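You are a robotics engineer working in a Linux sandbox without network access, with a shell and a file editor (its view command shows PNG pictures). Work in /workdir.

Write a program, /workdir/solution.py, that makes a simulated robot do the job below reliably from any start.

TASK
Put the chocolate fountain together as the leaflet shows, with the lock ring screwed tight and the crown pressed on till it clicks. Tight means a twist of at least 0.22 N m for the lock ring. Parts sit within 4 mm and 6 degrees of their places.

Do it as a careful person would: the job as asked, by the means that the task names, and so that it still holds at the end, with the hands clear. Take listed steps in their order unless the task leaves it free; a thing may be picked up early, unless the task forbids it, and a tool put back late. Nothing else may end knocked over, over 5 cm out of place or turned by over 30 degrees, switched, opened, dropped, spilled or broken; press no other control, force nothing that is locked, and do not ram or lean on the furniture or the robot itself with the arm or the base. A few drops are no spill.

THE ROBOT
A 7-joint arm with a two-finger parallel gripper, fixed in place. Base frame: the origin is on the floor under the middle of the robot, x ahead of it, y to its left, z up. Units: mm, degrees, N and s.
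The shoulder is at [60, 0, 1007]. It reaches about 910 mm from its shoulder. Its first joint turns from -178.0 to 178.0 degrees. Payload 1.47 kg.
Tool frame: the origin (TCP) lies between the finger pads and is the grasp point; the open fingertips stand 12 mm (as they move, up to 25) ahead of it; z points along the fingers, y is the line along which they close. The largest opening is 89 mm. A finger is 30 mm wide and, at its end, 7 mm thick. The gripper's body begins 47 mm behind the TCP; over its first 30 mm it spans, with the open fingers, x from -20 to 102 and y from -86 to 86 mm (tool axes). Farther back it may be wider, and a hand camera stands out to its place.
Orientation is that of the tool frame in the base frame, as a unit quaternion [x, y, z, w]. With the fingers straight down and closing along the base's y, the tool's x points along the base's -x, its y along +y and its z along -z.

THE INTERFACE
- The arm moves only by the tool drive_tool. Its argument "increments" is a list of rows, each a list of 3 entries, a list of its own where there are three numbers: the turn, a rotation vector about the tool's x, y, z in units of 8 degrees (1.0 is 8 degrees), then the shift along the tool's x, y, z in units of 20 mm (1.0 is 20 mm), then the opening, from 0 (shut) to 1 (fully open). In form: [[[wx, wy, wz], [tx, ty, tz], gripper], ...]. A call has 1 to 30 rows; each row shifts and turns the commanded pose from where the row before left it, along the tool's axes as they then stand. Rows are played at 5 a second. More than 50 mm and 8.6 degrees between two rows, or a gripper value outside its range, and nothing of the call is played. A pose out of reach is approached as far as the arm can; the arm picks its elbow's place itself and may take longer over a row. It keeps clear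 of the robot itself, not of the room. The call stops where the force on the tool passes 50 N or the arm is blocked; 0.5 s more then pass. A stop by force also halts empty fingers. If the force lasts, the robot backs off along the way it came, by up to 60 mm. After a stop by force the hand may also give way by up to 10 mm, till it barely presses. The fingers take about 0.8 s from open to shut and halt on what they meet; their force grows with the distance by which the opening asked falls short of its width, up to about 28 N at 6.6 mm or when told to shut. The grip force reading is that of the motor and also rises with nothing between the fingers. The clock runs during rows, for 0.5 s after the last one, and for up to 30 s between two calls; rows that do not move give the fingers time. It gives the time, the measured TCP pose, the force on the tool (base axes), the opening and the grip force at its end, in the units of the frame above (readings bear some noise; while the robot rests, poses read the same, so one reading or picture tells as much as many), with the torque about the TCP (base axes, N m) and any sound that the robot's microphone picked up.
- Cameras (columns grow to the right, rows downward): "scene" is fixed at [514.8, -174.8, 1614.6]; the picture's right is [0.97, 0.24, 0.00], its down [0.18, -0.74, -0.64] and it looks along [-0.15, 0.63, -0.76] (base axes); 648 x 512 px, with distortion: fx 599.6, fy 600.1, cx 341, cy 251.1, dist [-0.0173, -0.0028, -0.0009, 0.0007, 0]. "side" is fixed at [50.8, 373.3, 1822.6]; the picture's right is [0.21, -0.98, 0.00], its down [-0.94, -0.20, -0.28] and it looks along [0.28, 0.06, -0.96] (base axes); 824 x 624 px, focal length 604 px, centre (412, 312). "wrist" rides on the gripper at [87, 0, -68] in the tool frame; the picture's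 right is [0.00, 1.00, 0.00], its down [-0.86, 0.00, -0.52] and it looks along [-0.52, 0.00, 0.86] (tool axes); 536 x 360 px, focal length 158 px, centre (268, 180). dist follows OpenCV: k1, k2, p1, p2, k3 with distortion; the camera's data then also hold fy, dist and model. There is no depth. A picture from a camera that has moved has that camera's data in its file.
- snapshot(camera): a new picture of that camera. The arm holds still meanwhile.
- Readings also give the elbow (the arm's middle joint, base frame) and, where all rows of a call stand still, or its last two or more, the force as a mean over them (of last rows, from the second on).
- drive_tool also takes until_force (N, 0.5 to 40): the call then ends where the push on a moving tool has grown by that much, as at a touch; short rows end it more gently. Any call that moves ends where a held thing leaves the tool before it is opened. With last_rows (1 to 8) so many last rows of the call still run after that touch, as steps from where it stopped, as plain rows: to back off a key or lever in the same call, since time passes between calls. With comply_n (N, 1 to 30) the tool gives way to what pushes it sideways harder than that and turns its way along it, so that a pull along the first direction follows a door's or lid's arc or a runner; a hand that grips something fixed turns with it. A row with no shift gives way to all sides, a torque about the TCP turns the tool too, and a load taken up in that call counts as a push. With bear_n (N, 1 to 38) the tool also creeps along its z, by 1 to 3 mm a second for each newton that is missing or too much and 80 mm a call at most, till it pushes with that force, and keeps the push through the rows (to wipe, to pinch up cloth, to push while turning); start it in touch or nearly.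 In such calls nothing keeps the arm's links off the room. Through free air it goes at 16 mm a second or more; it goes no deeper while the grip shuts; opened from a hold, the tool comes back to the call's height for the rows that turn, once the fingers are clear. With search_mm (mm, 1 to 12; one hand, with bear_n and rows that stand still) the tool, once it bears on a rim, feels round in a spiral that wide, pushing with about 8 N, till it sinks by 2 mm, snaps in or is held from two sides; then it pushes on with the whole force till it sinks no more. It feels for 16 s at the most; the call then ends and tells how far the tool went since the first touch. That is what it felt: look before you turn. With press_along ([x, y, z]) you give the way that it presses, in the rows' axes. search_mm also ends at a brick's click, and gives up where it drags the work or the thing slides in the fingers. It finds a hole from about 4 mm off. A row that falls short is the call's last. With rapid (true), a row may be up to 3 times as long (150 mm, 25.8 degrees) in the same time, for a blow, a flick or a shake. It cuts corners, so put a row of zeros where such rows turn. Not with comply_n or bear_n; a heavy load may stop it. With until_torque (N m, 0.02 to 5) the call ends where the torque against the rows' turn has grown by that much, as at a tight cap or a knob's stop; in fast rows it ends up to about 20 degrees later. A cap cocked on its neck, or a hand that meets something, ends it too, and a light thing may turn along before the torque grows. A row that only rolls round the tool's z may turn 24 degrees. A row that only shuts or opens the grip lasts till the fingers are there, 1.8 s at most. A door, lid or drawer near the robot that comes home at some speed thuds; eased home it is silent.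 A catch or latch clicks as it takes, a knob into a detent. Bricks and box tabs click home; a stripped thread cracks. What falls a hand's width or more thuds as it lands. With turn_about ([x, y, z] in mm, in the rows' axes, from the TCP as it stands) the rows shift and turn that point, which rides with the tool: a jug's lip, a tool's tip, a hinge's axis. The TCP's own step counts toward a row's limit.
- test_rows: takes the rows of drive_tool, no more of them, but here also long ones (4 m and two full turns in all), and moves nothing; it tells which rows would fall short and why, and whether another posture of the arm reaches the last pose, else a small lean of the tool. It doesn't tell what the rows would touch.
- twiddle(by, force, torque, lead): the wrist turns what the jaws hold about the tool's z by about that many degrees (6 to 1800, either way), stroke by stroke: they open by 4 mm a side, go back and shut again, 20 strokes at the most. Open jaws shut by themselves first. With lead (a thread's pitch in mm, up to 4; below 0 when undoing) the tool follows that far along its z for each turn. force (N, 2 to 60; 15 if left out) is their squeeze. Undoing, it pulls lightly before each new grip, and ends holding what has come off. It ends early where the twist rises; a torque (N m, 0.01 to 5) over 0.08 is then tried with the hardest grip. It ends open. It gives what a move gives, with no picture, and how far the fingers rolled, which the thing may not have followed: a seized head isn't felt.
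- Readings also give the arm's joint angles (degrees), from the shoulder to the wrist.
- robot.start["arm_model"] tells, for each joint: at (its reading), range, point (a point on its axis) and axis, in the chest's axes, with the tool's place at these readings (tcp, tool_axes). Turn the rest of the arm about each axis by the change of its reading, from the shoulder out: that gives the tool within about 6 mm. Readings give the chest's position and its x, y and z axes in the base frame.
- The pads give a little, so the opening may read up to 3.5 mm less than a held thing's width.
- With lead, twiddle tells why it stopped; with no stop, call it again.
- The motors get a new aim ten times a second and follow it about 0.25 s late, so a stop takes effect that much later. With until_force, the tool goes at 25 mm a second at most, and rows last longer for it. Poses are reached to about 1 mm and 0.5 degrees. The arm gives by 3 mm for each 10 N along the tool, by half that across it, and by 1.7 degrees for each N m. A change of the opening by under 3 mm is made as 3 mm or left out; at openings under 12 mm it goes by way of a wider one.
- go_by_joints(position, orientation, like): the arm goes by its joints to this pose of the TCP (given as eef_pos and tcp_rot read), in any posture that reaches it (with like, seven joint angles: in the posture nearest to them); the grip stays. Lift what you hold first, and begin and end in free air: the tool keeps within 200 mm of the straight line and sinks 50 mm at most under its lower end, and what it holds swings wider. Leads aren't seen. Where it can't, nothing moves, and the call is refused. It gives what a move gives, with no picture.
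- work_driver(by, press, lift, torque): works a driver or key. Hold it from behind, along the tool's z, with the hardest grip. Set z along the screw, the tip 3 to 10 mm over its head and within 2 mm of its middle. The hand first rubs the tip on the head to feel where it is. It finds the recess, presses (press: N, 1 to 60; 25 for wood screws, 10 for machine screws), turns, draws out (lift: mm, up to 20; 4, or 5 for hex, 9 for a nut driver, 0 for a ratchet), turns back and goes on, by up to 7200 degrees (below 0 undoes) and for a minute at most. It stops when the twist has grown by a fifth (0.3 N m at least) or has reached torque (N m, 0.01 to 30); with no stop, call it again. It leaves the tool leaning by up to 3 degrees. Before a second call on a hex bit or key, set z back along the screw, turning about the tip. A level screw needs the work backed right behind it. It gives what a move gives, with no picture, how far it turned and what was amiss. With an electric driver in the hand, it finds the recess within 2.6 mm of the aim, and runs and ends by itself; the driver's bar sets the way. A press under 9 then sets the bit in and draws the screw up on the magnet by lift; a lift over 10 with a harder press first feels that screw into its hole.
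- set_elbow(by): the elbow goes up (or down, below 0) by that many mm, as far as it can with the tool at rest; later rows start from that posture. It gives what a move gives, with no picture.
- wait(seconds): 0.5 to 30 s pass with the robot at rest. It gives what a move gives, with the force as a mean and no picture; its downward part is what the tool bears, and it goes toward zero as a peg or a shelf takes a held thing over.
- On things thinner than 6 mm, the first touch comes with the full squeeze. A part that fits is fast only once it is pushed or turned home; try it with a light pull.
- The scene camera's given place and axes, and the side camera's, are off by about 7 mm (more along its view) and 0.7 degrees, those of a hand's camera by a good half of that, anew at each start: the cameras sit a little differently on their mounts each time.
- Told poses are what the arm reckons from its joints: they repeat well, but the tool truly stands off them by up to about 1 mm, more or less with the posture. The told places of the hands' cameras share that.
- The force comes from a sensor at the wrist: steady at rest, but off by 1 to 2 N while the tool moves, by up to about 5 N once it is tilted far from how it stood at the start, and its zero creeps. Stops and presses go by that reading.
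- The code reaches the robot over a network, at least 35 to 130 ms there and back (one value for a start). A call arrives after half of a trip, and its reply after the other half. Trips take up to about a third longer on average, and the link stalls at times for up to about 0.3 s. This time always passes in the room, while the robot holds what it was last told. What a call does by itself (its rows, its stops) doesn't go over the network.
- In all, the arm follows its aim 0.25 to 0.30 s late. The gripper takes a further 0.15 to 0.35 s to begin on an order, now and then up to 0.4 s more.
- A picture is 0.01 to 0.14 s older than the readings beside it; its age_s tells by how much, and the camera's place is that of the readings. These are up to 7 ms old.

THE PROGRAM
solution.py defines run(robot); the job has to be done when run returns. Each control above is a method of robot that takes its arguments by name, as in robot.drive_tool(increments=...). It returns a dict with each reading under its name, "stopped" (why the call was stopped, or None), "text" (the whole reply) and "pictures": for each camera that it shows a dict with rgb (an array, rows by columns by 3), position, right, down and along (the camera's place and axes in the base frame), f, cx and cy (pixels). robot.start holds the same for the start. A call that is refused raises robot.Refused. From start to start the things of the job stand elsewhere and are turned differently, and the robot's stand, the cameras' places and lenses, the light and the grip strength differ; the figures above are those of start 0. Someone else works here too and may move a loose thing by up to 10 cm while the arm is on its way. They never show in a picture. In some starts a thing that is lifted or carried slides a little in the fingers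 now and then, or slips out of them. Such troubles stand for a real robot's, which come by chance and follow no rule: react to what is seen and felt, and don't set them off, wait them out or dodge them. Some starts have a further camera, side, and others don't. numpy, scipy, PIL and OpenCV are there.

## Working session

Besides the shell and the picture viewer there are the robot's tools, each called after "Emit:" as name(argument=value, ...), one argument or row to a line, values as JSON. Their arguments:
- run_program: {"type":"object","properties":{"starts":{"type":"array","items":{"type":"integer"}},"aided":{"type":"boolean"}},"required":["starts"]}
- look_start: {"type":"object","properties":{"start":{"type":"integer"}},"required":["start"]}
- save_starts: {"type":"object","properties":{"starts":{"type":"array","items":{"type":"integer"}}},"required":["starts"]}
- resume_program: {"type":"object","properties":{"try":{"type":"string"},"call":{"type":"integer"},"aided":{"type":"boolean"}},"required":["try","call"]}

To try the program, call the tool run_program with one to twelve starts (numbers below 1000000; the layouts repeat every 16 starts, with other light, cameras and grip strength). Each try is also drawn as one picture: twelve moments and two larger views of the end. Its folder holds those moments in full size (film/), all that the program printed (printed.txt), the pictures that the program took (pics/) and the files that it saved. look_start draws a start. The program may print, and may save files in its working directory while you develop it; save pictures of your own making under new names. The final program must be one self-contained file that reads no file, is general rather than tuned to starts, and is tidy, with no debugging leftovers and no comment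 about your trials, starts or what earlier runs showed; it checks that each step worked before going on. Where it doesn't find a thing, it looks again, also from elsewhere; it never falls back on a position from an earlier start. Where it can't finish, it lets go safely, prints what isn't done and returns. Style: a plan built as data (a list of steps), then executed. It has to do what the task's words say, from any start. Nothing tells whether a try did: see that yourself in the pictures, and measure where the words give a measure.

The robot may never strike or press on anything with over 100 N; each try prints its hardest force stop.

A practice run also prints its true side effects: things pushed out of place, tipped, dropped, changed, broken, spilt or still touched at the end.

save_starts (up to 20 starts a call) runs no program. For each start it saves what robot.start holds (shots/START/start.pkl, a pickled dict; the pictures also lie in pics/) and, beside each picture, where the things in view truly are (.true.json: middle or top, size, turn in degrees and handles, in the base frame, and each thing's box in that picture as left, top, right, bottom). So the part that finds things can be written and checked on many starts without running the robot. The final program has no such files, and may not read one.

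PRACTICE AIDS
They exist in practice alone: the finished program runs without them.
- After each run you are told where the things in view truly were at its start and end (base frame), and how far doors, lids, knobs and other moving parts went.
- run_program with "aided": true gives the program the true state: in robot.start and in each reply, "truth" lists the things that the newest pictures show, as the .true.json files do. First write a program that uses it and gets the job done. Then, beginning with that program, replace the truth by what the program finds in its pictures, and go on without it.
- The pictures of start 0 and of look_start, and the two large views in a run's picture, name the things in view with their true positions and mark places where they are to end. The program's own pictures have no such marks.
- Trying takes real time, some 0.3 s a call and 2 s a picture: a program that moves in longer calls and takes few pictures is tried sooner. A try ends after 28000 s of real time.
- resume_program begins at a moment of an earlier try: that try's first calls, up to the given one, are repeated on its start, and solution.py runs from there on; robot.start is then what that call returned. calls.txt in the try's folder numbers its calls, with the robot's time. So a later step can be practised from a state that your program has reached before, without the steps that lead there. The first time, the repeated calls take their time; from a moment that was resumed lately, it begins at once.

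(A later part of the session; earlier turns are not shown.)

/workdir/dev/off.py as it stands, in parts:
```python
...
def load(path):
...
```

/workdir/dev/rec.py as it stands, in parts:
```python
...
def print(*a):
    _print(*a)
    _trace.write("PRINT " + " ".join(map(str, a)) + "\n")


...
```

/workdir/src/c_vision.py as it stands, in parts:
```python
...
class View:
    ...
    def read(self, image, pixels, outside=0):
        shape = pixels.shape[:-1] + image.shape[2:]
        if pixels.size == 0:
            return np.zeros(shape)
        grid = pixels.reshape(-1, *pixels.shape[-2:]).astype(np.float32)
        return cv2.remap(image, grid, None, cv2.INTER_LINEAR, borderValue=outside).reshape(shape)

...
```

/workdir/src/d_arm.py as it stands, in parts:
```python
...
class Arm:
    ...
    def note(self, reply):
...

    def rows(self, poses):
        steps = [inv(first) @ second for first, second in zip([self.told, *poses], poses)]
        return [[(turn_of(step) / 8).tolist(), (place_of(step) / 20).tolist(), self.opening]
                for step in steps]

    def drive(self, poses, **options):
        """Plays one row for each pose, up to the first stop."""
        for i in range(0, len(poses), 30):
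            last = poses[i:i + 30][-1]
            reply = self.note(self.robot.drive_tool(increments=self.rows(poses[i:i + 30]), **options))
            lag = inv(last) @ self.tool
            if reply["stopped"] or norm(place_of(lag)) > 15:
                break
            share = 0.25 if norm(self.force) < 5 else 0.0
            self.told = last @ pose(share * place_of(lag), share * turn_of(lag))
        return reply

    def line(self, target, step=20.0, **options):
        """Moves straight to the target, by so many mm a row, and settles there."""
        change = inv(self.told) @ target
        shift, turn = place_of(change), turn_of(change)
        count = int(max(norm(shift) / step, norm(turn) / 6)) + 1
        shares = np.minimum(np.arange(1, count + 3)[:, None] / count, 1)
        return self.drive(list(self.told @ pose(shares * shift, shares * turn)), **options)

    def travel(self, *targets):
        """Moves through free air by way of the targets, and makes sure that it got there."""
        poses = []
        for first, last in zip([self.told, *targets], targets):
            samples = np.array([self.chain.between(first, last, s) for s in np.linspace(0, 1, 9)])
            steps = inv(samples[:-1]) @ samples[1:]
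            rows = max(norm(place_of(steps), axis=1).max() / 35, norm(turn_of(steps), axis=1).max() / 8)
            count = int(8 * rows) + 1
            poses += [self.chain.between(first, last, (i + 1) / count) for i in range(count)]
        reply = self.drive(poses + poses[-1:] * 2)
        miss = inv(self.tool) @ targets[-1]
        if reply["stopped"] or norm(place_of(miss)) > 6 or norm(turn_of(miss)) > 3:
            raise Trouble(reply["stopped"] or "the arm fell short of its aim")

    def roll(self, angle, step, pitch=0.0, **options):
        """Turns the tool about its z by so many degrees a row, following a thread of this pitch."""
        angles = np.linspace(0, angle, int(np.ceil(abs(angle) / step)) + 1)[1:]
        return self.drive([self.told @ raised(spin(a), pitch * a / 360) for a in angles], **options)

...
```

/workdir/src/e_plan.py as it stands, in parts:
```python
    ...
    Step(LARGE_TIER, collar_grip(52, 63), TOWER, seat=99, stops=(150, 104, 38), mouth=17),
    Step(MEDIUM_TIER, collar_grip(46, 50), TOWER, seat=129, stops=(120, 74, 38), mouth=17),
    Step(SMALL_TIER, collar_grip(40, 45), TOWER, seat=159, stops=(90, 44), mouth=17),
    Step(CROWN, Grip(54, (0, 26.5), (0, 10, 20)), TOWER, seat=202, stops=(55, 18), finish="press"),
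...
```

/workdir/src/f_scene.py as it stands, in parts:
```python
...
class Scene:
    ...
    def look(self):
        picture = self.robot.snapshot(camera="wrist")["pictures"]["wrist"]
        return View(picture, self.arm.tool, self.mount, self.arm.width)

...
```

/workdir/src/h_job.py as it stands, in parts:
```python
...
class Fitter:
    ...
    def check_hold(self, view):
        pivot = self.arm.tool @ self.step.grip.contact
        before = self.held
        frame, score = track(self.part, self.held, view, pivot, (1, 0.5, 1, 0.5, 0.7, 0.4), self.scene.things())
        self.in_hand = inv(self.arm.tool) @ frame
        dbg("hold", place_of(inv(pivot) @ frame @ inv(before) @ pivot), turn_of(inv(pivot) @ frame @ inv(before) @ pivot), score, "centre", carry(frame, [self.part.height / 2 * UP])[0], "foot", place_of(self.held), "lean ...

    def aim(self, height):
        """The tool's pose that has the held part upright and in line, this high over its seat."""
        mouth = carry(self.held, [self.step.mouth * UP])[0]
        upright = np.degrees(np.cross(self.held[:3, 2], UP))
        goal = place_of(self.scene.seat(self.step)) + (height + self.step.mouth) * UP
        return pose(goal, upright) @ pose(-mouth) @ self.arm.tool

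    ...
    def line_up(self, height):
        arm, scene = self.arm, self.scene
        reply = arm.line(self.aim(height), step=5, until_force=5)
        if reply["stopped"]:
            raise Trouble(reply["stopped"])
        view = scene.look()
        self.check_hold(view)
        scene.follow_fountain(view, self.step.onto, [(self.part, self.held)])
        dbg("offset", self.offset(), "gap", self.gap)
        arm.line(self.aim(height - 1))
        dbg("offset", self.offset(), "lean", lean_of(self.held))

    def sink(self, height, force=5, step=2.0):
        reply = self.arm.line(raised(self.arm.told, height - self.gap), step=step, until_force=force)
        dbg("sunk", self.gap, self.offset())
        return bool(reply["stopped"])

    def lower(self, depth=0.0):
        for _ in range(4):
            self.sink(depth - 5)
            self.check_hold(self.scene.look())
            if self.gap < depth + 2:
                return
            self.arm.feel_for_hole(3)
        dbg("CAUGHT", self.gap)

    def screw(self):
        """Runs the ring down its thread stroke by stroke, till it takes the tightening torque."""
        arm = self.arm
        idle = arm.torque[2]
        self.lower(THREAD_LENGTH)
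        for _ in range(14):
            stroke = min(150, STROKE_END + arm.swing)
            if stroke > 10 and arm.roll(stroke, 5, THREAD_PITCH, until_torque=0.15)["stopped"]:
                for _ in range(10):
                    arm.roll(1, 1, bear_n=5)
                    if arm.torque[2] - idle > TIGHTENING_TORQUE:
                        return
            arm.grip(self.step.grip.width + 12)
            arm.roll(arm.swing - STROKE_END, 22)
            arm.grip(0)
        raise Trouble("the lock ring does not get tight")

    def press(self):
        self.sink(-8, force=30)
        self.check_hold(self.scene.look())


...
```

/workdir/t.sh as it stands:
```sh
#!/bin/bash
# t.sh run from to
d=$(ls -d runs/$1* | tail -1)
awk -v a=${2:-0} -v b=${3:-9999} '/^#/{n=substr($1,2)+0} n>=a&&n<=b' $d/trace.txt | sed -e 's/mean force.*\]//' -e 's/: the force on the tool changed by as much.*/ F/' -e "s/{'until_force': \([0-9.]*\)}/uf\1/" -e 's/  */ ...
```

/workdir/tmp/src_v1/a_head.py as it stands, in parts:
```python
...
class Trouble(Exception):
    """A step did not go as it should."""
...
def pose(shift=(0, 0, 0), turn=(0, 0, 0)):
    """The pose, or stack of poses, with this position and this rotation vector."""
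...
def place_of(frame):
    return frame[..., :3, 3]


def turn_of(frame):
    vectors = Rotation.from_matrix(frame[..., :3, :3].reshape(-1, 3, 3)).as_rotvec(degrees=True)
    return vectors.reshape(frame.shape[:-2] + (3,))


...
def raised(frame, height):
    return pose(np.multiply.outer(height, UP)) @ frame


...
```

```bash
cd /workdir; ./t.sh 012 64 | grep -v "w66\|w65\|again\|test" | head -120
```

```text
#66 drive n1 t139.9 p[377.4,465.7,855.2] F[-0.5,0.2,0.3] T[-0.02,-0.06,0.0] w52.8 g27.5 
#67 drive n30 {'until_torque': 0.15} t146.4 p[378.7,464.8,853.9] F[2.1,-2.2,-0.2] T[0.26,-0.08,0.04] w52.8 g27.2 
#70 drive n1 t151.3 p[377.6,465.7,854.7] F[-0.4,0.1,0.4] T[0.0,-0.05,0.0] w52.8 g27.8 
#71 drive n30 {'until_torque': 0.15} t157.9 p[378.4,465.3,853.7] F[2.4,-1.9,0.1] T[0.25,-0.03,0.03] w52.4 g27.4 
#74 drive n1 t163.2 p[377.5,465.8,855.2] F[-0.4,-0.2,0.2] T[0.03,-0.05,0.0] w52.4 g27.8 
#75 drive n30 {'until_torque': 0.15} t169.7 p[378.6,465.0,853.7] F[2.2,-1.9,-0.2] T[0.37,0.0,0.01] w52.4 g27.4 
#78 drive n1 t174.8 p[377.7,465.5,855.2] F[-0.3,-0.3,-0.1] T[0.04,-0.05,-0.01] w52.8 g27.9 
#79 drive n30 {'until_torque': 0.15} t181.4 p[378.4,465.1,854.2] F[2.0,-1.5,0.3] T[0.29,-0.04,0.03] w52.4 g26.9 
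#82 drive n1 t186.6 p[377.4,466.0,855.0] F[0.0,-0.1,0.1] T[0.01,0.01,-0.01] w52.4 g27.7 
#83 drive n30 {'until_torque': 0.15} t193.1 p[378.9,464.8,854.2] F[2.7,0.4,0.4] T[-0.22,-0.1,0.03] w52.4 g27.2 
#86 drive n1 t198.0 p[377.6,465.7,854.9] F[0.1,0.0,0.6] T[0.07,0.0,0.0] w52.4 g27.1 
#87 drive n30 {'until_torque': 0.15} t203.2 p[376.6,466.2,858.8] F[0.4,-7.8,4.7] T[-0.29,-0.04,-0.01] w27.2 g7.6 stopped in row 24: the held thing left the tool; the commanded pose is now the measured one
#88 drive n1 {'bear_n': 5} t204.0 p[377.4,465.4,858.9] F[0.4,-6.9,4.8] T[0.02,-0.01,0.18] w24.8 g28.0 
#89 drive n1 {'bear_n': 5} t204.8 p[377.6,465.4,858.9] F[0.3,-7.2,4.4] T[0.0,0.01,0.24] w24.8 g27.4 
#90 drive n1 {'bear_n': 5} t205.5 p[377.8,465.3,858.8] F[0.2,-7.7,5.4] T[-0.14,-0.05,0.24] w24.8 g27.3 
#91 drive n1 {'bear_n': 5} t206.3 p[377.8,465.4,858.8] F[1.0,-6.6,5.6] T[0.06,-0.09,0.21] w24.8 g27.9 
#92 drive n1 {'bear_n': 5} t207.1 p[377.9,465.4,858.8] F[1.9,-5.3,3.7] T[-0.05,-0.09,0.23] w24.8 g28.0 
#93 drive n1 {'bear_n': 5} t207.9 p[377.8,465.6,858.8] F[0.8,-6.0,5.6] T[-0.09,-0.2,0.16] w24.8 g28.0 
#94 drive n1 {'bear_n': 5} t208.6 p[377.8,465.6,858.8] F[0.6,-6.1,5.5] T[0.01,-0.14,0.14] w24.8 g28.1 
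#95 drive n1 {'bear_n': 5} t209.4 p[377.9,465.6,858.8] F[1.2,-5.2,3.6] T[-0.04,-0.17,0.16] w24.4 g28.1 
#96 drive n1 {'bear_n': 5} t210.2 p[377.8,465.6,858.8] F[1.5,-6.4,5.2] T[-0.14,-0.08,0.17] w24.4 g28.0 
#97 drive n1 {'bear_n': 5} t211.0 p[377.9,465.6,858.8] F[1.7,-6.3,5.0] T[-0.11,-0.13,0.36] w24.4 g27.8 
#98 drive n1 t212.9 p[377.5,465.6,858.6] F[-0.3,0.0,-0.4] T[0.01,-0.03,0.0] w78.0 g0.0 
#99 drive n8 t215.1 p[376.5,467.3,974.4] F[0.0,-0.1,0.2] T[0.02,0.0,0.0] w78.0 g0.1 
#100 snap {'lock ring': ([378.0,465.0],818.0,-1.0,0)}
 > fountain [377.44 465.18 816.38] lock ring [377.53 465.32 816.37] [0.16 0.52 0.46]
PRINT done: lock ring
 > route tower 0 -50.0 -50.0 1.12 [40. 19. 18. 94. -6. 68. 54.]
#102 drive n14 t222.0 p[16.2,603.5,976.1] F[-0.1,-0.1,0.2] T[0.02,-0.01,-0.01] w78.0 g0.0 
#103 drive n1 t223.2 p[16.3,603.5,976.1] F[-0.1,-0.2,0.3] T[0.04,0.0,0.0] w56.0 g0.1 
#104 snap 
#105 drive n5 uf6 t225.9 p[16.7,603.7,938.1] F[-0.2,-0.1,0.3] T[0.02,-0.03,-0.01] w56.0 g0.1 
#106 snap 
#107 drive n12 uf6 t229.1 p[16.1,603.1,893.0] F[0.0,-0.3,0.3] T[0.05,0.0,0.0] w56.0 g0.1 
#108 drive n3 t230.2 p[16.2,603.2,893.1] F[0.0,-0.4,0.3] T[0.06,0.01,0.0] w56.0 g0.1 
#109 snap 
#110 drive n1 t231.8 p[16.2,603.1,892.2] F[-0.3,-0.3,0.6] T[0.05,-0.04,0.0] w32.0 g27.5 
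 > grasp err [-0.65 1.24 -0.68] [0. 0. 0.04] width 32.0
#111 drive n7 t233.8 p[16.2,603.0,937.5] F[-0.2,0.1,-1.3] T[0.0,-0.02,0.0] w32.0 g27.6 
#112 snap {'tower': ([17.0,603.0],806.0,-44.0,1)}
 > hold [-0.42 0.21 -0.12] [-0.44 0.16 -0. ] 0.4728138 centre [15.96 601.92 872.79] foot [16.45 601.68 805.8 ] lean 0.47
#113 drive n18 t238.1 p[378.2,465.0,1071.1] F[-0.4,0.1,-1.4] T[-0.01,-0.04,0.0] w32.0 g27.8 
#114 drive n10 uf5 t240.7 p[378.3,465.2,1033.0] F[-0.2,-0.4,-0.9] T[0.06,-0.02,0.0] w32.0 g28.4 
#115 snap {'tower': ([378.0,465.0],902.0,-82.0,0)}
 > hold [0.05 -0.3 -0.24] [-0.03 -0.13 0. ] 0.3470032 centre [377.2 465.16 968.54] foot [377.14 465.01 901.54] lean 0.14
 > fountain [377.58 464.98 754.25] base [378.38 465.15 754.23] [0.07 0.55 0.36]
 > offset [1.24 0.14 -0. ] gap 69.31
#116 drive n3 t242.0 p[379.3,464.7,1031.7] F[-0.1,0.0,-0.8] T[0.02,0.0,0.0] w32.0 g27.8 
 > offset [0.24 0.64 -0. ] lean 0.14
#117 drive n11 uf5 t244.8 p[379.4,465.1,991.5] F[-0.2,0.0,-0.7] T[0.0,-0.02,0.0] w32.0 g28.1 
#118 snap {'tower': ([379.0,465.0],861.0,-82.0,0)}
 > hold [0.46 -0.21 -0.24] [-0.16 0.33 0. ] 0.41656977 centre [379.04 465.2 927.28] foot [379.38 464.92 860.28] lean 0.38
 > fountain [377.99 464.94 754.31] base [377.99 464.94 754.31] [0. 0.52 0.38]
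 > offset [-1.39 0.02 -0. ] gap 27.97
#119 drive n3 t246.1 p[378.8,464.5,990.3] F[0.1,0.0,-1.3] T[0.0,0.03,0.0] w32.0 g28.2 
 > offset [0.31 -0.37 -0. ] lean 0.27
#120 drive n18 uf5 t249.8 p[378.5,465.5,964.3] F[0.1,-0.2,0.6] T[0.0,-0.01,0.0] w32.0 g28.1 stopped in row 16 F
 > sunk 0.78 [0.33 -1.12 -0. ]
#121 snap {'tower': ([378.0,466.0],834.0,-82.0,0)}
 > hold [-0.43 0.01 0.38] [-0.16 0.08 -0. ] 0.41602367 centre [377.38 465.79 899.71] foot [377.4 465.71 832.71] lean 0.07
#122 drive n1 t251.3 p[378.5,465.5,964.3] F[0.0,-0.2,0.3] T[0.03,0.02,0.0] w56.4 g0.1 
#123 drive n5 t252.9 p[378.5,464.9,1021.6] F[-0.2,-0.2,0.2] T[0.04,-0.02,0.0] w56.4 g0.0 
#124 snap 
 > fountain [377.65 465.27 832.33] tower [377.56 465.5 832.32] [0. 0.53 0.3 0.32]
PRINT done: tower
 > route auger 1 -25.0 -25.0 1.6 [40. 10. 19. 102. -9. 59. 32.]
#126 drive n8 t258.5 p[537.1,365.7,1021.3] F[-0.4,0.2,0.1] T[-0.03,-0.05,0.0] w56.4 g0.0 
#127 drive n1 t259.7 p[537.1,365.8,1021.3] F[-0.3,0.2,0.2] T[-0.03,-0.04,-0.01] w36.4 g0.1 
#128 snap 
#129 drive n6 uf6 t263.1 p[536.3,366.7,965.2] F[-0.1,0.0,0.2] T[0.01,0.0,0.0] w36.4 g0.1 
#130 snap 
#131 drive n12 uf6 t266.3 p[536.2,366.0,919.8] F[0.0,-0.2,0.1] T[0.03,0.01,0.01] w36.4 g0.1 
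#132 drive n3 t267.5 p[536.2,366.0,919.9] F[-0.2,-0.1,0.1] T[0.02,-0.01,0.0] w36.4 g0.0 
#133 snap 
#134 drive n1 t268.8 p[536.2,366.0,919.9] F[-0.1,-0.1,0.1] T[0.04,-0.01,0.0] w12.0 g28.0 
 > grasp err [-0.01 -0.14 0.24] [-0.03 -0.28 -0.1 ] width 12.0
#135 drive n7 t270.8 p[535.9,366.4,965.0] F[-0.7,-0.2,-0.6] T[0.03,-0.1,0.0] w12.0 g28.2 
#136 snap {'auger': ([539.0,367.0],806.0,-47.0,0)}
 > hold [-0.06 0.08 0.06] [0.22 0.05 0.03] 0.401288 centre [538.42 367.13 886.04] foot [538.43 367.44 806.04] lean 0.22
#137 drive n14 t274.3 p[375.8,463.9,1145.5] F[0.1,0.5,0.5] T[-0.06,0.02,-0.02] w12.0 g27.8 
#138 drive n3 uf5 t275.4 p[375.5,464.0,1146.9] F[0.1,-0.4,-0.2] T[0.06,0.03,0.0] w12.0 g28.4 
#139 snap {'auger': ([378.0,465.0],988.0,-29.0,0)}
 > hold [0.22 0.02 -0.14] [0.24 0.32 0.03] 0.57823884 centre [378.06 465.66 1068.11] foot [378.23 466.13 988.11] lean 0.36
 > fountain [377.42 466.02 832.3 ] tower [377.76 466.54 832.29] [0. 0.61 0.17 0.14]
 > offset [-0.43 0.53 -0. ] gap 149.8
#140 drive n3 t276.7 p[375.4,465.7,1146.1] F[0.0,-0.3,-0.2] T[0.05,0.01,0.0] w12.0 g26.9 
 > offset [0.2 0.13 -0. ] lean 0.21
#141 drive n9 uf5 t279.1 p[375.9,465.0,1113.3] F[0.2,0.4,0.4] T[-0.06,0.05,-0.01] w12.0 g28.0 
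#142 snap {'auger': ([378.0,465.0],954.0,-29.0,1)}
 > hold [0.22 0.04 -0.07] [0.06 0.25 0.01] 0.5587324 centre [378.36 466.31 1034.59] foot [378.28 466.41 954.59] lean 0.09
 > fountain [377.59 467.14 832.21] tower [377.68 467.81 832.21] [0. 0.58 0.2 0.16]
 > offset [-0.62 1.43 -0. ] gap 116.37
#143 drive n3 t280.4 p[375.1,465.8,1112.4] F[0.1,0.0,0.4] T[-0.01,0.03,0.0] w12.0 g27.8 
 > offset [0.18 0.63 -0. ] lean 0.09
#144 drive n30 uf5 t287.0 p[376.2,466.4,1054.3] F[-0.2,-0.1,0.1] T[0.02,-0.02,0.0] w12.0 g27.7 
#145 drive n30 uf5 t293.5 p[376.3,466.2,996.4] F[0.1,-0.1,-0.1] T[0.02,0.02,0.0] w12.0 g27.9 
#146 drive n3 uf5 t294.7 p[376.3,466.3,996.1] F[-0.2,-0.9,3.2] T[-0.02,0.07,0.01] w12.0 g28.1 
 > sunk -0.83 [-1.36 0.32 -0. ]
#147 snap {'auger': ([378.0,467.0],837.0,-29.0,1)}
 > hold [-0.02 -0.04 -0.03] [-0.18 0.11 -0.02] 0.3341656 centre [379.12 467.41 917.43] foot [379.5 467.26 837.43] lean 0.29
#148 drive n1 t296.2 p[376.2,466.4,993.7] F[0.2,-0.3,-0.1] T[0.05,0.04,0.01] w35.6 g0.0 
#149 drive n6 t297.9 p[377.2,466.1,1053.9] F[0.0,-0.4,-0.1] T[0.06,0.0,0.01] w35.6 g0.1 
#150 snap {'auger': ([378.0,466.0],837.0,-30.0,0)}
 > fountain [377.91 465.96 838.25] auger [377.93 465.88 838.25] [0. 0.62 -0.03 0.13 0.25]
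PRINT done: auger
 > route large tier 0 75.0 75.0 5.42 [25. 30. 11. 104. 61. 73. -131.]
#152 drive n14 t302.4 p[605.0,256.4,1053.7] F[-1.0,-0.9,0.1] T[0.06,-0.05,-0.16] w35.6 g0.0 
#153 drive n1 t303.8 p[604.9,256.6,1053.6] F[-0.9,-1.0,0.1] T[0.06,-0.06,-0.15] w75.6 g0.0 
#154 snap 
#155 drive n16 uf6 t313.3 p[604.9,256.8,846.5] F[-0.9,-1.5,-0.3] T[0.15,-0.04,-0.15] w75.6 g0.2 
#156 snap 
#157 drive n11 uf6 t316.2 p[603.9,257.3,805.5] F[-0.9,-1.0,-0.3] T[0.12,-0.05,-0.15] w75.6 g0.2 
#158 drive n3 t317.4 p[603.9,257.3,805.6] F[-0.9,-1.0,-0.2] T[0.11,-0.04,-0.14] w75.6 g0.1 
#159 snap 
#160 drive n1 t319.5 p[603.6,256.8,805.7] F[-0.5,-1.3,-0.7] T[0.17,-0.03,-0.12] w51.2 g27.5 
 > grasp err [-0.71 -0.58 -0.23] [-0.07 0.13 -0.06] width 51.2
#161 drive n7 t321.5 p[603.9,256.9,850.6] F[-0.8,-0.7,-1.1] T[0.1,-0.04,-0.13] w51.2 g27.4 
#162 snap {'large tier': ([602.0,268.0],806.0,-47.0,0)}
 > hold [0.44 -0.36 -0.13] [-0.27 -0.18 -0.33] 0.5190032 centre [601.26 268.26 822.02] foot [601.38 268.23 806.02] lean 0.46
#163 drive n18 t325.8 p[384.8,455.1,1063.3] F[-0.1,-0.9,-0.9] T[0.09,0.02,-0.1] w51.2 g27.5 
```

```bash
cd /workdir; W=420 ./t.sh 012 164 | grep -v "again\|test\|File\|~~" | head -100
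```

```text
#164 drive n6 uf5 t327.6 p[385.4,456.1,1048.4] F[0.0,-1.4,-1.1] T[0.14,0.04,-0.13] w51.2 g27.7 
#165 snap {'large tier': ([378.0,465.0],1003.0,-18.0,0)}
 > hold [0.24 -0.06 -0.31] [0.15 -0.32 0.19] 0.50763124 centre [377.44 464.43 1020.2 ] foot [377.48 464.31 1004.2 ] lean 0.43
 > fountain [377.38 466.26 832.2 ] tower [377.31 466.32 832.2 ] [0. 0.27 -0.05 0.35 0.27]
 > offset [-0.13 1.89 -0. ] gap 150.97
#166 drive n3 t328.9 p[385.6,456.3,1045.9] F[-0.4,-1.2,-0.9] T[0.1,-0.01,-0.16] w51.2 g27.5 
 > offset [-0.19 1.4 -0. ] lean 0.27
#167 drive n11 uf5 t331.7 p[385.2,457.4,1001.6] F[-0.4,-1.3,-1.0] T[0.13,0.0,-0.17] w51.2 g27.6 
#168 snap {'large tier': ([378.0,466.0],956.0,-18.0,1)}
 > hold [0.18 0.09 -0.14] [0.15 -0.04 0.2 ] 0.48593378 centre [377.18 466.04 973.75] foot [377.1 466.05 957.75] lean 0.31
 > fountain [376.96 466.38 831.92] tower [376.94 466.49 831.89] [0. 0.01 -0.07 0.46 0.35]
 > offset [-0.25 0.46 -0. ] gap 104.81
#169 drive n3 t333.1 p[384.2,457.8,1000.5] F[-0.6,-1.3,-1.4] T[0.16,0.03,-0.18] w51.2 g27.3 
 > offset [0.75 0.06 -0. ] lean 0.31
#170 drive n16 uf5 t336.8 p[384.1,457.6,934.2] F[-0.3,-1.2,-1.0] T[0.12,0.01,-0.14] w51.2 g27.6 
#171 snap {'large tier': ([376.0,466.0],889.0,-18.0,1)}
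 > hold [0.06 -0.15 0.12] [-0.17 0.04 -0.22] 0.42920673 centre [375.9 466.26 906.36] foot [375.86 466.33 890.36] lean 0.27
 > fountain [376.3 466.55 831.64] tower [376.24 466.59 831.66] [0. 0.25 -0.06 0.34 0.02]
 > offset [0.33 0.34 -0. ] gap 37.68
#172 drive n3 t338.2 p[384.1,457.3,933.2] F[-0.3,-1.3,-0.9] T[0.1,0.0,-0.14] w51.2 g28.0 
 > offset [0.33 0.64 -0. ] lean 0.27
#173 drive n23 uf5 t342.8 p[384.0,457.4,898.1] F[0.0,-1.6,0.0] T[0.13,0.07,-0.12] w51.2 g27.4 stopped in row 21 F
 > sunk 1.49 [0.28 0.67 -0. ]
#174 snap {'tower': ([377.0,466.0],834.0,-83.0,0),'large tier': ([377.0,466.0],854.0,-17.0,0)}
 > hold [-0.94 -0.14 0.28] [-1.26 0.09 0.48] 0.40846297 centre [375.94 465.71 869.21] foot [376.01 465.75 853.21] lean 0.29
#175 drive n1 t344.3 p[384.0,457.4,898.1] F[0.0,-1.5,-0.6] T[0.17,0.06,-0.14] w75.6 g0.0 
#176 drive n10 t346.9 p[383.5,457.5,1053.1] F[-0.7,-1.1,-0.4] T[0.12,-0.01,-0.18] w75.6 g0.0 
#177 snap 
 > fountain [377.24 466.03 853.18] large tier [376.53 465.55 853.18] [0. 0.56 0. 0.4 0.44 0.48]
PRINT done: large tier
 > route medium tier 0 75.0 60.0 3.97 [24. 15. 17. 117. 60. 53. -115.]
#179 drive n13 t351.3 p[495.0,147.1,1053.2] F[-0.7,-0.7,0.0] T[0.09,-0.06,-0.08] w75.6 g0.1 
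#180 drive n1 t352.4 p[495.0,147.2,1053.2] F[-0.6,-0.8,0.0] T[0.09,-0.05,-0.07] w69.6 g0.1 
#181 snap 
#182 drive n16 uf6 t361.7 p[494.8,147.4,848.5] F[-0.4,-1.3,0.0] T[0.13,-0.04,-0.06] w69.6 g0.0 
#183 snap 
#184 drive n11 uf6 t364.7 p[495.2,146.8,807.5] F[-0.4,-1.2,-0.2] T[0.14,-0.03,-0.06] w69.6 g0.0 
#185 drive n3 t365.9 p[495.1,146.8,807.6] F[-0.3,-1.2,-0.2] T[0.14,-0.02,-0.05] w69.6 g0.1 
#186 snap 
#187 drive n1 t368.0 p[495.3,146.8,807.6] F[-0.4,-1.0,0.2] T[0.07,-0.06,-0.06] w45.6 g27.4 
 > grasp err [0.25 -1.03 -0.3 ] [0.04 -0.04 0.22] width 45.6
#188 drive n7 t370.0 p[494.9,147.2,852.9] F[0.0,-1.0,-0.7] T[0.12,0.01,-0.01] w45.6 g27.6 
#189 snap {'medium tier': ([495.0,154.0],806.0,-47.0,0)}
 > hold [-0.49 -0.02 0.34] [-0.03 0.21 -0.02] 0.4851464 centre [494.39 154.39 821.47] foot [494.39 154.45 805.47] lean 0.21
#190 drive n20 t374.7 p[379.4,459.7,1065.0] F[-0.2,-1.1,-0.9] T[0.16,0.0,-0.08] w45.6 g27.4 
#191 drive n5 uf5 t376.3 p[379.4,459.2,1049.8] F[-0.1,-1.2,-1.2] T[0.19,0.03,-0.08] w45.6 g27.9 
#192 snap {'medium tier': ([377.0,466.0],1003.0,-26.0,0)}
 > hold [0.81 -0.04 -0.45] [0.15 0.08 0.11] 0.48559472 centre [376.14 465.72 1019.26] foot [376.04 465.71 1003.26] lean 0.37
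 > fountain [376.58 466. 832.07] tower [376.47 465.61 832.06] [0. 0. 0. 0.43 -0.13 0.16]
 > offset [0.31 -0.11 -0. ] gap 120.17
#193 drive n3 t377.6 p[379.3,459.4,1049.0] F[-0.3,-1.0,-0.6] T[0.11,-0.01,-0.09] w45.6 g27.3 
 > offset [0. -0.37 -0. ] lean 0.43
#194 drive n12 uf5 t380.6 p[379.3,459.3,1004.1] F[0.3,-0.9,-0.3] T[0.07,0.03,-0.02] w45.6 g27.3 
#195 snap {'medium tier': ([377.0,466.0],957.0,-26.0,1)}
 > hold [0.94 -0.32 -0.52] [0.19 0. 0.15] 0.5167045 centre [376.05 465.91 974.58] foot [376.12 465.9 958.58] lean 0.22
 > fountain [376.81 465.64 831.91] tower [377.03 465.79 831.89] [0. 0.43 0. 0.59 0.52 0.28]
 > offset [0.97 -0.12 -0. ] gap 75.64
#196 drive n3 t381.9 p[380.4,459.1,1001.4] F[-0.2,-1.5,-0.4] T[0.14,-0.02,-0.1] w45.6 g27.2 
 > offset [-0.13 0.08 -0. ] lean 0.22
#197 drive n9 uf5 t384.3 p[379.4,458.5,966.8] F[-0.4,-1.3,-0.1] T[0.09,-0.06,-0.12] w45.6 g27.1 
#198 snap {'medium tier': ([377.0,465.0],920.0,-26.0,1)}
 > hold [-0.1 -0.02 -0.24] [-0.18 -0.19 -0.14] 0.51952666 centre [376.26 464.88 937.36] foot [376.4 464.85 921.36] lean 0.52
 > fountain [376.98 465.77 831.94] tower [376.95 465.78 831.91] [0. 0.53 0. 0.57 0.23 0.14]
 > offset [0.69 0.9 -0. ] gap 38.36
#199 drive n3 t385.6 p[380.3,459.6,966.0] F[-0.3,-1.3,-0.6] T[0.14,-0.02,-0.11] w45.6 g27.8 
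 > offset [0.01 -0.33 -0. ] lean 0.17
#200 drive n24 uf5 t390.3 p[380.4,459.3,932.1] F[-0.3,-1.2,0.1] T[0.13,0.01,-0.09] w45.6 g27.7 stopped in row 21 F
 > sunk 3.72 [-0.09 -0.02 -0. ]
#201 snap {'medium tier': ([378.0,466.0],885.0,-26.0,0)}
 > hold [-0.94 -0.08 0.26] [0.12 0.07 0.09] 0.46041682 centre [377.13 465.41 901.82] foot [377.1 465.44 885.82] lean 0.17
#202 drive n2 {'bear_n': 3,'search_mm': 4} t407.6 p[377.5,459.5,932.7] F[4.9,-3.4,3.4] T[0.11,-0.2,-0.09] w45.6 g27.8 the tool went since the first touch: [-3.1,0.1,0.5]
#203 drive n7 uf5 t408.9 p[377.8,459.5,932.2] F[0.8,-1.4,0.8] T[0.2,0.03,-0.07] w45.6 g27.8 stopped in row 4 F
 > sunk 2.98 [2.09 -0.18 -0. ]
#204 snap {'tower': ([376.0,466.0],833.0,-74.0,1),'auger': ([377.0,466.0],837.0,-30.0,0),'large tier': ([376.0,466.0],853.0,-10.0,1),'medium tier': ([375.0,466.0],885.0,-29.0,1),'lock ring': ([378.0,465.0],818.0,0.0,0)}
 > hold [-0.6 0.07 -0.11] [-0.12 -0.88 -0.09] 0.4357697 centre [375.15 465.52 901.58] foot [375.32 465.49 885.58] lean 0.62
#206 drive n6 uf5 t426.2 p[378.6,457.2,932.1] F[0.4,-0.9,0.4] T[0.21,0.03,-0.09] w45.6 g27.1 stopped in row 4 F
 > sunk 2.57 [0.68 2.06 -0. ]
#207 snap {'tower': ([377.0,465.0],834.0,-75.0,0),'auger': ([378.0,466.0],837.0,-30.0,0),'large tier': ([377.0,465.0],853.0,-9.0,0),'medium tier': ([377.0,464.0],884.0,-30.0,1),'lock ring': ([378.0,465.0],818.0,-3.0,0)}
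 > hold [0.39 0.03 -0.3 ] [0.21 -0.78 0.16] 0.4698928 centre [376.3 463.68 902.06] foot [376.6 463.66 886.07] lean 1.07
#208 drive n2 {'bear_n': 3,'search_mm': 4} t443.4 p[377.2,454.6,933.5] F[1.9,1.8,2.9] T[0.34,-0.05,-0.11] w45.6 g26.7 the tool went since the first touch: [-0.9,-1.9,1.1]
#209 drive n7 uf5 t444.8 p[377.6,455.0,932.5] F[1.7,1.1,-0.2] T[0.29,-0.02,-0.1] w45.6 g27.2 stopped in row 4 F
 > sunk 3.47 [1.28 4.19 -0. ]
#210 snap {'tower': ([376.0,463.0],833.0,-71.0,2),'auger': ([376.0,462.0],837.0,-31.0,3),'large tier': ([376.0,464.0],851.0,-5.0,2),'medium tier': ([376.0,462.0],884.0,-31.0,2),'lock ring': ([378.0,465.0],818.0,-4.0,0)}
 > hold [1.37 1.5 1.14] [0.33 -0.74 2.56] 0.534015 centre [376.25 463.66 902.89] foot [376.2 463.27 886.9 ] lean 1.43
#211 drive n2 {'bear_n': 3,'search_mm': 4} t461.9 p[380.6,457.5,931.6] F[-0.5,-1.0,3.2] T[0.24,-0.03,-0.12] w45.6 g27.4 the tool went since the first touch: [3.1,2.8,-1.0]
 > CAUGHT 2.87
#212 drive n1 t463.3 p[380.3,458.6,931.1] F[-0.4,-1.4,-0.2] T[0.17,-0.02,-0.12] w69.6 g0.0 
#213 drive n9 t465.6 p[383.0,461.9,1052.1] F[-0.1,-1.6,-0.1] T[0.17,-0.01,-0.11] w69.6 g0.0 
#214 snap {'tower': ([378.0,465.0],834.0,-66.0,0),'auger': ([378.0,465.0],837.0,-31.0,0),'large tier': ([377.0,464.0],854.0,1.0,0),'medium tier': ([378.0,464.0],886.0,-30.0,0)}
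 > fountain [377.7 464.87 883.31] medium tier [377.59 464.26 883.33] [0. 0.6 0. 0.26 0.36 0.53 0.24]
PRINT done: medium tier
 > route small tier 0 90.0 75.0 3.45 [22. 19. 19. 104. 43. 66. -111.]
#216 drive n9 t469.1 p[448.6,266.5,1054.1] F[0.2,-1.2,0.0] T[0.13,0.03,-0.07] w69.6 g0.0 
PRINT Traceback (most recent call last):
 _run(_Recorder(robot))
 Fitter(arm,scene,step).execute()
 route = self.take()
 arm.travel(route.over_part)
 raise Trouble(reply["stopped"] or "the arm fell short of its aim")
<run_path>.Trouble: the arm fell short of its aim
```

```bash
cd /workdir; cat > tmp/v1.py <<'E'
exec(open('dev/off.py').read())
L=pickle.load(open('runs/012_start9/log.pkl','rb'))
T=lambda r: pose(r['eef_pos'],Rotation.from_quat(r['tcp_rot']).as_rotvec(degrees=True))
for a in (211,):
  print(L[a][2]['text'][-400:], L[a][2]['stopped'], list(L[a][2].keys()))
cmd=T(L[211][2])
for i in (212,213,216):
    for w,t,g in L[i][1]['increments']: cmd=cmd@pose(np.array(t)*20,np.array(w)*8)
    e=inv(cmd)@T(L[i][2]); print(i,place_of(e),turn_of(e),L[i][2]['joint angles'])
cmd=T(L[66][2])
for i in range(67,80):
    for w,t,g in L[i][1]['increments']: cmd=cmd@pose(np.array(t)*20,np.array(w)*8)
    e=inv(cmd)@T(L[i][2]); print(i,place_of(cmd),place_of(e),turn_of(e),L[i][2]['joint angles'])
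E
python3 tmp/v1.py; ./t.sh 012 58 66
```

```text
]
mean force: [-0.24, -0.53, 2.29]
wrist_torque: [0.24, -0.03, -0.12]
width: 45.6
grasp_force: 27.4
joint angles: [21.8, 13.7, 20.1, 118.1, 61.3, 50.8, -115.2]
elbow: [162.1, 59.9, 1279.9]
joints allow a turn about the tool's z of: [290.0, -60.0]
the tool went since the first touch: [3.1, 2.8, -1.0]
chest position: [-0.0, 0.1, 1006.8]
chest axes: [[1.0, 0.0, 0.0], [0.0, 1.0, 0.0], [0.0, 0.0, 1.0]] None ['stopped', 'text', 't', 'eef_pos', 'tcp_rot', 'ft_force', 'mean force', 'wrist_torque', 'width', 'grasp_force', 'joint angles', 'elbow', "joints allow a turn about the tool's z of", 'the tool went since the first touch', 'chest position', 'chest axes', 'truth', 'pictures']
212 [0.34 0.17 1.19] [-0.  0.  0.] [21.9, 13.9, 20.1, 118.1, 61.3, 50.6, -115.1]
213 [ 0.14 -0.5   0.85] [-0.05  0.3  -0.21] [20.5, 6.6, 19.3, 108.3, 53.6, 63.6, -99.9]
216 [0.07 0.42 0.91] [ 0.04 -0.02  0.06] [6.3, 7.2, 8.6, 101.5, 39.7, 91.2, -117.0]
67 [377.38 465.7  853.95] [1.55 0.41 0.02] [ 0.41 -0.02  0.05] [44.9, 25.2, 11.7, 103.3, -4.9, 52.1, 77.8]
68 [377.38 465.7  853.95] [ 0.51 -0.07 -1.06] [ 0.03 -0.18 -0.06] [45.0, 25.5, 11.8, 102.6, -4.9, 53.1, 77.9]
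69 [377.38 465.7  853.95] [-0.28  0.17 -0.86] [-0.09 -0.21 -0.36] [22.2, 30.7, 38.8, 102.1, -22.0, 55.5, -61.1]
70 [377.38 465.7  853.95] [-0.14  0.16 -0.75] [-0.1  -0.21  0.05] [22.3, 30.7, 38.7, 102.1, -21.9, 55.5, -60.8]
71 [377.35 465.71 852.7 ] [ 1.1   0.04 -1.02] [0.22 0.25 0.08] [44.5, 25.5, 12.3, 103.0, -5.6, 52.4, 78.5]
72 [377.35 465.71 852.7 ] [-0.06 -0.51 -2.2 ] [0.22 0.25 0.08] [44.6, 25.4, 12.4, 102.9, -5.6, 52.5, 78.6]
73 [377.35 465.71 852.7 ] [ 0.38  0.33 -2.5 ] [-0.2  -0.16  0.11] [23.1, 30.3, 37.8, 102.2, -21.1, 55.2, -61.4]
74 [377.35 465.71 852.7 ] [ 0.01  0.14 -2.5 ] [-0.15 -0.06  0.  ] [23.1, 30.4, 37.8, 102.1, -21.0, 55.4, -61.5]
75 [377.33 465.71 851.45] [ 1.39  0.26 -2.27] [0.32 0.12 0.27] [45.2, 25.3, 11.5, 103.1, -5.0, 52.3, 78.2]
76 [377.33 465.71 851.45] [ 0.44 -0.58 -3.36] [ 0.06 -0.07  0.27] [45.2, 25.6, 11.6, 102.5, -5.0, 53.0, 78.1]
77 [377.33 465.71 851.45] [-1.24  0.66 -3.27] [-0.21  0.09 -0.01] [22.0, 30.6, 38.8, 102.3, -21.6, 55.1, -61.6]
78 [377.33 465.71 851.45] [-0.35  0.1  -3.75] [-0.16  0.2  -0.01] [22.1, 30.6, 38.8, 102.2, -21.4, 55.3, -61.5]
79 [377.31 465.71 850.2 ] [ 1.16  0.24 -4.02] [0.32 0.12 0.18] [44.6, 25.3, 12.2, 103.2, -5.4, 52.3, 78.2]
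#58 drive n9 uf5 t124.4 p[377.1,465.5,869.8] F[-0.2,0.3,-0.1] T[-0.04,-0.02,0.0] w53.2 g27.8 
#59 snap {'lock ring': ([378.0,465.0],840.0,-69.0,1)}
 > hold [0.1 -0.42 0.26] [-0.27 0.38 -0. ] 0.30393806 centre [376.22 465.07 848.82] foot [376.19 465.14 840.82] lean 0.56
 > fountain [377.28 465.26 754.63] base [377.3 465.16 754.63] [0.19 0.5 ]
 > offset [1.11 0.02 -0. ] gap 24.18
#60 drive n3 t125.7 p[377.9,465.4,868.8] F[-0.3,0.2,-0.5] T[-0.03,-0.03,0.0] w53.2 g27.9 
 > offset [0.22 0.48 -0. ] lean 0.18
#61 drive n12 uf5 t128.1 p[377.4,466.0,854.6] F[-0.3,0.1,1.2] T[0.0,-0.06,0.02] w53.2 g27.5 stopped in row 9 F
 > sunk 8.99 [0.72 -0.12 -0. ]
#62 snap {'base': ([378.0,465.0],755.0,1.0,0),'basin': ([378.0,465.0],813.0,158.0,0),'lock ring': ([378.0,465.0],826.0,-68.0,0)}
 > hold [0.04 0.17 -0.47] [-0.06 0.53 -0. ] 0.3577271 centre [376.69 465.45 834.09] foot [376.65 465.48 826.09] lean 0.4
#63 drive n30 {'until_torque': 0.15} t134.8 p[378.9,465.3,853.7] F[1.7,-1.9,-2.9] T[0.27,-0.17,0.03] w52.8 g27.0 
#64 drive n1 t136.0 p[378.0,465.8,855.0] F[0.0,0.1,0.3] T[-0.01,0.02,0.0] w66.0 g0.0 
#65 drive n7 t138.0 p[377.8,465.7,854.3] F[0.2,-0.2,0.2] T[0.06,0.02,0.0] w66.0 g0.2 
#66 drive n1 t139.9 p[377.4,465.7,855.2] F[-0.5,0.2,0.3] T[-0.02,-0.06,0.0] w52.8 g27.5 
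```

```bash
cd /workdir; sed -n '67,68p' runs/012_start9/calls.txt | cut -c1-300; cat > tmp/v1.py <<'E'
exec(open('dev/off.py').read())
L=pickle.load(open('runs/012_start9/log.pkl','rb'))
T=lambda r: pose(r['eef_pos'],Rotation.from_quat(r['tcp_rot']).as_rotvec(degrees=True))
for dec in (9,3,2):
  cmd=T(L[122][2]);E=[]
  for i in range(123,173):
    if L[i][0]!='drive_tool': continue
    for w,t,g in L[i][1]['increments']: cmd=cmd@pose(np.round(t,dec)*20,np.round(w,dec)*8)
    E.append(np.r_[place_of(T(L[i][2])-cmd),turn_of(T(L[i][2])@inv(cmd))])
  print(dec,np.mean(E,0),np.std(E,0),np.abs(E).max(0))
print([ (i,L[i][2]["joints allow a turn about the tool's z of"],L[i][2]['joint angles'][6]) for i in (61,63,65,67)])
E
python3 tmp/v1.py
```

```text
67 146.4 s drive_tool
68 147.6 s drive_tool
9 [ 1.07 -0.75  2.41  0.02  0.18 -0.11] [0.88 0.46 1.85 0.13 0.17 0.04] [2.5  1.64 6.21 0.27 0.59 0.18]
3 [ 1.39 -0.68  2.1   0.05  0.17 -0.11] [1.13 0.46 1.68 0.14 0.15 0.04] [2.94 1.58 5.76 0.4  0.51 0.19]
2 [ 1.62 -0.07  4.52 -0.17 -0.15  0.04] [2.47 1.   3.71 0.19 0.3  0.13] [6.18 2.05 9.74 0.49 0.49 0.2 ]
[(61, [260.0, -130.0], -60.9), (63, [110.0, -280.0], 77.5), (65, [260.0, -130.0], -61.8), (67, [110.0, -280.0], 77.8)]
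```

```bash
cd /workdir; cat > tmp/v1.py <<'E'
exec(open('dev/off.py').read())
L=pickle.load(open('runs/012_start9/log.pkl','rb'))
T=lambda r: pose(r['eef_pos'],Rotation.from_quat(r['tcp_rot']).as_rotvec(degrees=True))
np.set_printoptions(precision=1)
cmd=T(L[122][2]);E=[]
for i in range(123,173):
    if L[i][0]!='drive_tool': continue
    for w,t,g in L[i][1]['increments']: cmd=cmd@pose(np.array(t)*20,np.array(w)*8)
    print(i,len(L[i][1]['increments']),'uf' if 'until_force' in L[i][1] else '',place_of(T(L[i][2])-cmd),turn_of(T(L[i][2])@inv(cmd)))
E
python3 tmp/v1.py
```

```text
123 5  [-0.  -0.6  0.3] [-0. -0. -0.]
126 8  [ 0.5 -0.7  0.1] [ 0.   0.3 -0.1]
127 1  [ 0.5 -0.6  0.1] [ 0.   0.3 -0.1]
129 6 uf [-0.2  0.1 -0.3] [ 0.1  0.5 -0.1]
131 12 uf [-0.3 -0.8  0.1] [ 0.1 -0.  -0.2]
132 3  [-0.3 -0.9  0.3] [ 0.2 -0.1 -0.2]
134 1  [-0.3 -0.9  0.3] [ 0.2 -0.1 -0.2]
135 7  [-0.5 -0.3  0.2] [ 0.1  0.  -0.1]
137 14  [ 0.5 -0.8  0.9] [ 0.3  0.2 -0.1]
138 3 uf [ 0.4 -0.9  0.2] [ 0.1  0.1 -0.1]
140 3  [ 0.3 -0.4  0.4] [-0.1  0.2 -0.2]
141 9 uf [ 0.7 -0.9  0.6] [-0.   0.3 -0.1]
143 3  [ 0.3 -1.4  1. ] [ 0.1  0.2 -0.1]
144 30 uf [ 1.2 -0.8  2.1] [ 0.1  0.1 -0.1]
145 30 uf [ 1.4 -0.9  3.8] [ 0.   0.1 -0.1]
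146 3 uf [ 1.6 -0.8  6.2] [ 0.   0.  -0.1]
148 1  [ 1.5 -0.7  3.8] [ 0.   0.  -0.1]
149 6  [ 2.1 -1.1  3.7] [ 0.1  0.1 -0.1]
152 14  [ 2.2 -1.2  3.1] [-0.1  0.2 -0.1]
153 1  [ 2.1 -1.   3. ] [-0.1  0.2 -0.1]
155 16 uf [ 2.1 -0.6  3.8] [-0.2  0.2 -0.1]
157 11 uf [1.7 0.1 3.7] [-0.2  0.2 -0.1]
158 3  [1.9 0.4 4. ] [-0.2  0.2 -0.1]
160 1  [ 1.6 -0.1  4.1] [-0.2  0.2 -0.1]
161 7  [ 1.9 -0.2  3.5] [-0.1  0.2 -0.1]
163 18  [ 1.7 -1.   4.3] [-0.   0.1 -0.1]
164 6 uf [ 1.8 -1.1  4.5] [-0.1  0.1 -0.2]
166 3  [ 2.5 -1.6  3.6] [0.1 0.3 0. ]
167 11 uf [ 2.  -1.   4.2] [ 0.2  0.3 -0.1]
169 3  [ 1.5 -0.7  4.6] [ 0.   0.5 -0.1]
170 16 uf [ 0.9 -1.   3.5] [ 0.   0.6 -0.1]
172 3  [ 1.2 -1.5  3.6] [ 0.3  0.5 -0.1]
```

```bash
cd /workdir; cat > tmp/v1.py <<'E'
exec(open('dev/off.py').read())
L=pickle.load(open('runs/012_start9/log.pkl','rb'))
T=lambda r: pose(r['eef_pos'],Rotation.from_quat(r['tcp_rot']).as_rotvec(degrees=True))
for a,b in ((122,173),(1,40)):
 for dec,dw in ((9,9),(1,9),(1,1),(1,2)):
  cmd=T(L[a][2]);E=[]
  for i in range(a+1,b):
    if L[i][0]!='drive_tool': continue
    if L[i][2]['stopped']: break
    for w,t,g in L[i][1]['increments']: cmd=cmd@pose(np.round(np.array(t)*20,dec),np.round(np.array(w)*8,dw))
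    if i!=146:E.append(np.r_[place_of(T(L[i][2])-cmd),turn_of(T(L[i][2])@inv(cmd))])
  print(dec,dw,np.mean(E,0),np.std(E,0))
E
python3 tmp/v1.py
```

```text
9 9 [ 1.05 -0.75  2.29  0.02  0.19 -0.11] [0.89 0.47 1.75 0.13 0.17 0.04]
1 9 [-0.2  -0.24 -0.05  0.02  0.19 -0.11] [0.35 0.43 0.3  0.13 0.17 0.04]
1 1 [-0.53 -0.24 -0.06  0.05 -0.14 -0.05] [0.71 0.53 0.45 0.14 0.21 0.08]
1 2 [-0.17 -0.24 -0.1   0.02  0.15 -0.12] [0.33 0.42 0.27 0.12 0.14 0.04]
9 9 [-0.67 -0.11  0.75  0.15  0.08 -0.02] [0.45 0.49 0.68 0.11 0.1  0.13]
1 9 [-0.66  0.24  0.96  0.15  0.08 -0.02] [0.31 0.35 0.7  0.11 0.1  0.13]
1 1 [-0.6   1.91  2.46  0.65  0.56 -0.1 ] [0.81 1.38 2.15 0.33 0.19 0.16]
1 2 [-0.58  0.33  1.24  0.17  0.09 -0.04] [0.32 0.37 0.82 0.11 0.1  0.14]
```

```bash
cd /workdir; python3 - <<'E'
s=open('src/d_arm.py').read()
a=s.index("    def rows(self"); b=s.index("    def line(")
s=s[:a]+'''    def rows(self, poses):
        """The rows that lead through the poses.  The robot takes shifts in tenths of a mm."""
        here, rows = self.told, []
        for target in poses:
            step = inv(here) @ target
            shift, turn = place_of(step).round(1), turn_of(step).round(2)
            here = here @ pose(shift, turn)
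            rows.append([(turn / 8).tolist(), (shift / 20).tolist(), self.opening])
        return rows

    def drive(self, poses, **options):
        """Plays one row for each pose; returns why the robot stopped short, if it did."""
        for i in range(0, len(poses), 30):
            batch = poses[i:i + 30]
            stopped = self.note(self.robot.drive_tool(increments=self.rows(batch), **options))["stopped"]
            if stopped:
                return stopped
            lag = inv(batch[-1]) @ self.tool
            if "bear_n" not in options:
                if norm(place_of(lag)) > 15 or norm(turn_of(lag)) > 4:
                    return "the arm fell short of its aim"
                share = 0.2 if norm(self.force) < 3.5 else 0.0
                self.told = batch[-1] @ pose(share * place_of(lag), share * turn_of(lag))
        return None

'''+s[b:]
a=s.index("        reply = self.drive(poses + poses[-1:] * 2)"); b=s.index("    def roll(")
s=s[:a]+'''        stopped = self.drive(poses + poses[-1:] * 2)
        if stopped:
            raise Trouble(stopped)

'''+s[b:]
open('src/d_arm.py','w').write(s)
s=open('src/h_job.py').read()
s=s.replace('''        reply = arm.line(self.aim(height), step=5, until_force=5)
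        if reply["stopped"]:
            raise Trouble(reply["stopped"])''','''        stopped = arm.line(self.aim(height), step=5, until_force=5)
        if stopped:
            raise Trouble(stopped)''').replace("        reply = self.arm.line(raised","        stopped = self.arm.line(raised").replace('return bool(reply["stopped"])','return stopped').replace('until_torque=0.15)["stopped"]','until_torque=0.15)')
s=s.replace("if self.gap < depth + 2:","if self.gap < depth + 3:")
s=s.replace('''        self.sink(-8, force=30)
''','''        self.sink(-8, force=5)
        self.check_hold(self.scene.look())
        for _ in range(12):
            self.arm.line(raised(self.arm.told, -1.5))
            self.scene.look()
            if self.arm.force[2] > 38: break
''')
open('src/h_job.py','w').write(s)
s=open('src/e_plan.py').read()
s=s.replace("seat=84","seat=82").replace("seat=99","seat=98").replace("seat=129","seat=130").replace("seat=159","seat=162")
open('src/e_plan.py','w').write(s)
E
./build.sh
```

```text
1060 solution.py
```

Emit:
run_program(
  starts=[9],
  aided=true,
)

```text
start 9: the program ran to its end; ended at 519 s after 282 calls; force stops 0; side effects: none; picture: runs/013_start9/film.png
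truly, at the start (base frame, mm): chocolate fountain base middle [378.0, 465.0, 804.0], turned 0.0 degrees; fountain basin middle [215.0, 632.0, 782.0], turned -157.0 degrees; fountain tower middle [17.0, 602.0, 828.0], turned -44.0 degrees; auger middle [539.0, 367.0, 841.0], turned -47.0 degrees; large fountain tier middle [601.0, 268.0, 777.0], turned -47.0 degrees; medium fountain tier middle [494.0, 154.0, 777.0], turned -47.0 degrees; small fountain tier middle [440.0, 267.0, 777.0], turned -47.0 degrees; lock ring middle [136.0, 489.0, 769.0], turned -44.0 degrees; fountain crown middle [76.0, 546.0, 774.0], turned -44.0 degrees; fountain tier tray middle [517.0, 244.0, 778.0], turned -47.0 degrees
truly, at the end (base frame, mm): chocolate fountain base middle [377.0, 466.0, 804.0], turned -1.0 degrees; fountain basin middle [377.0, 466.0, 834.0], turned 157.0 degrees; fountain tower middle [377.0, 467.0, 900.0], turned -83.0 degrees; auger middle [378.0, 466.0, 917.0], turned -28.0 degrees; large fountain tier middle [377.0, 468.0, 869.0], turned -17.0 degrees; medium fountain tier middle [378.0, 467.0, 901.0], turned -25.0 degrees; small fountain tier middle [378.0, 467.0, 933.0], turned -40.0 degrees; lock ring middle [377.0, 466.0, 825.0], turned -74.0 degrees; fountain crown middle [378.0, 467.0, 972.0], turned -69.0 degrees; chocolate fountain leaflet middle [565.0, 626.0, 888.0], turned -45.0 degrees; fountain tier tray middle [517.0, 244.0, 778.0], turned -47.0 degrees; fountain basin tray middle [152.0, 625.0, 763.0], turned -44.0 degrees
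done: basin
done: lock ring
done: tower
done: auger
done: large tier
done: medium tier
done: small tier
done: crown
```

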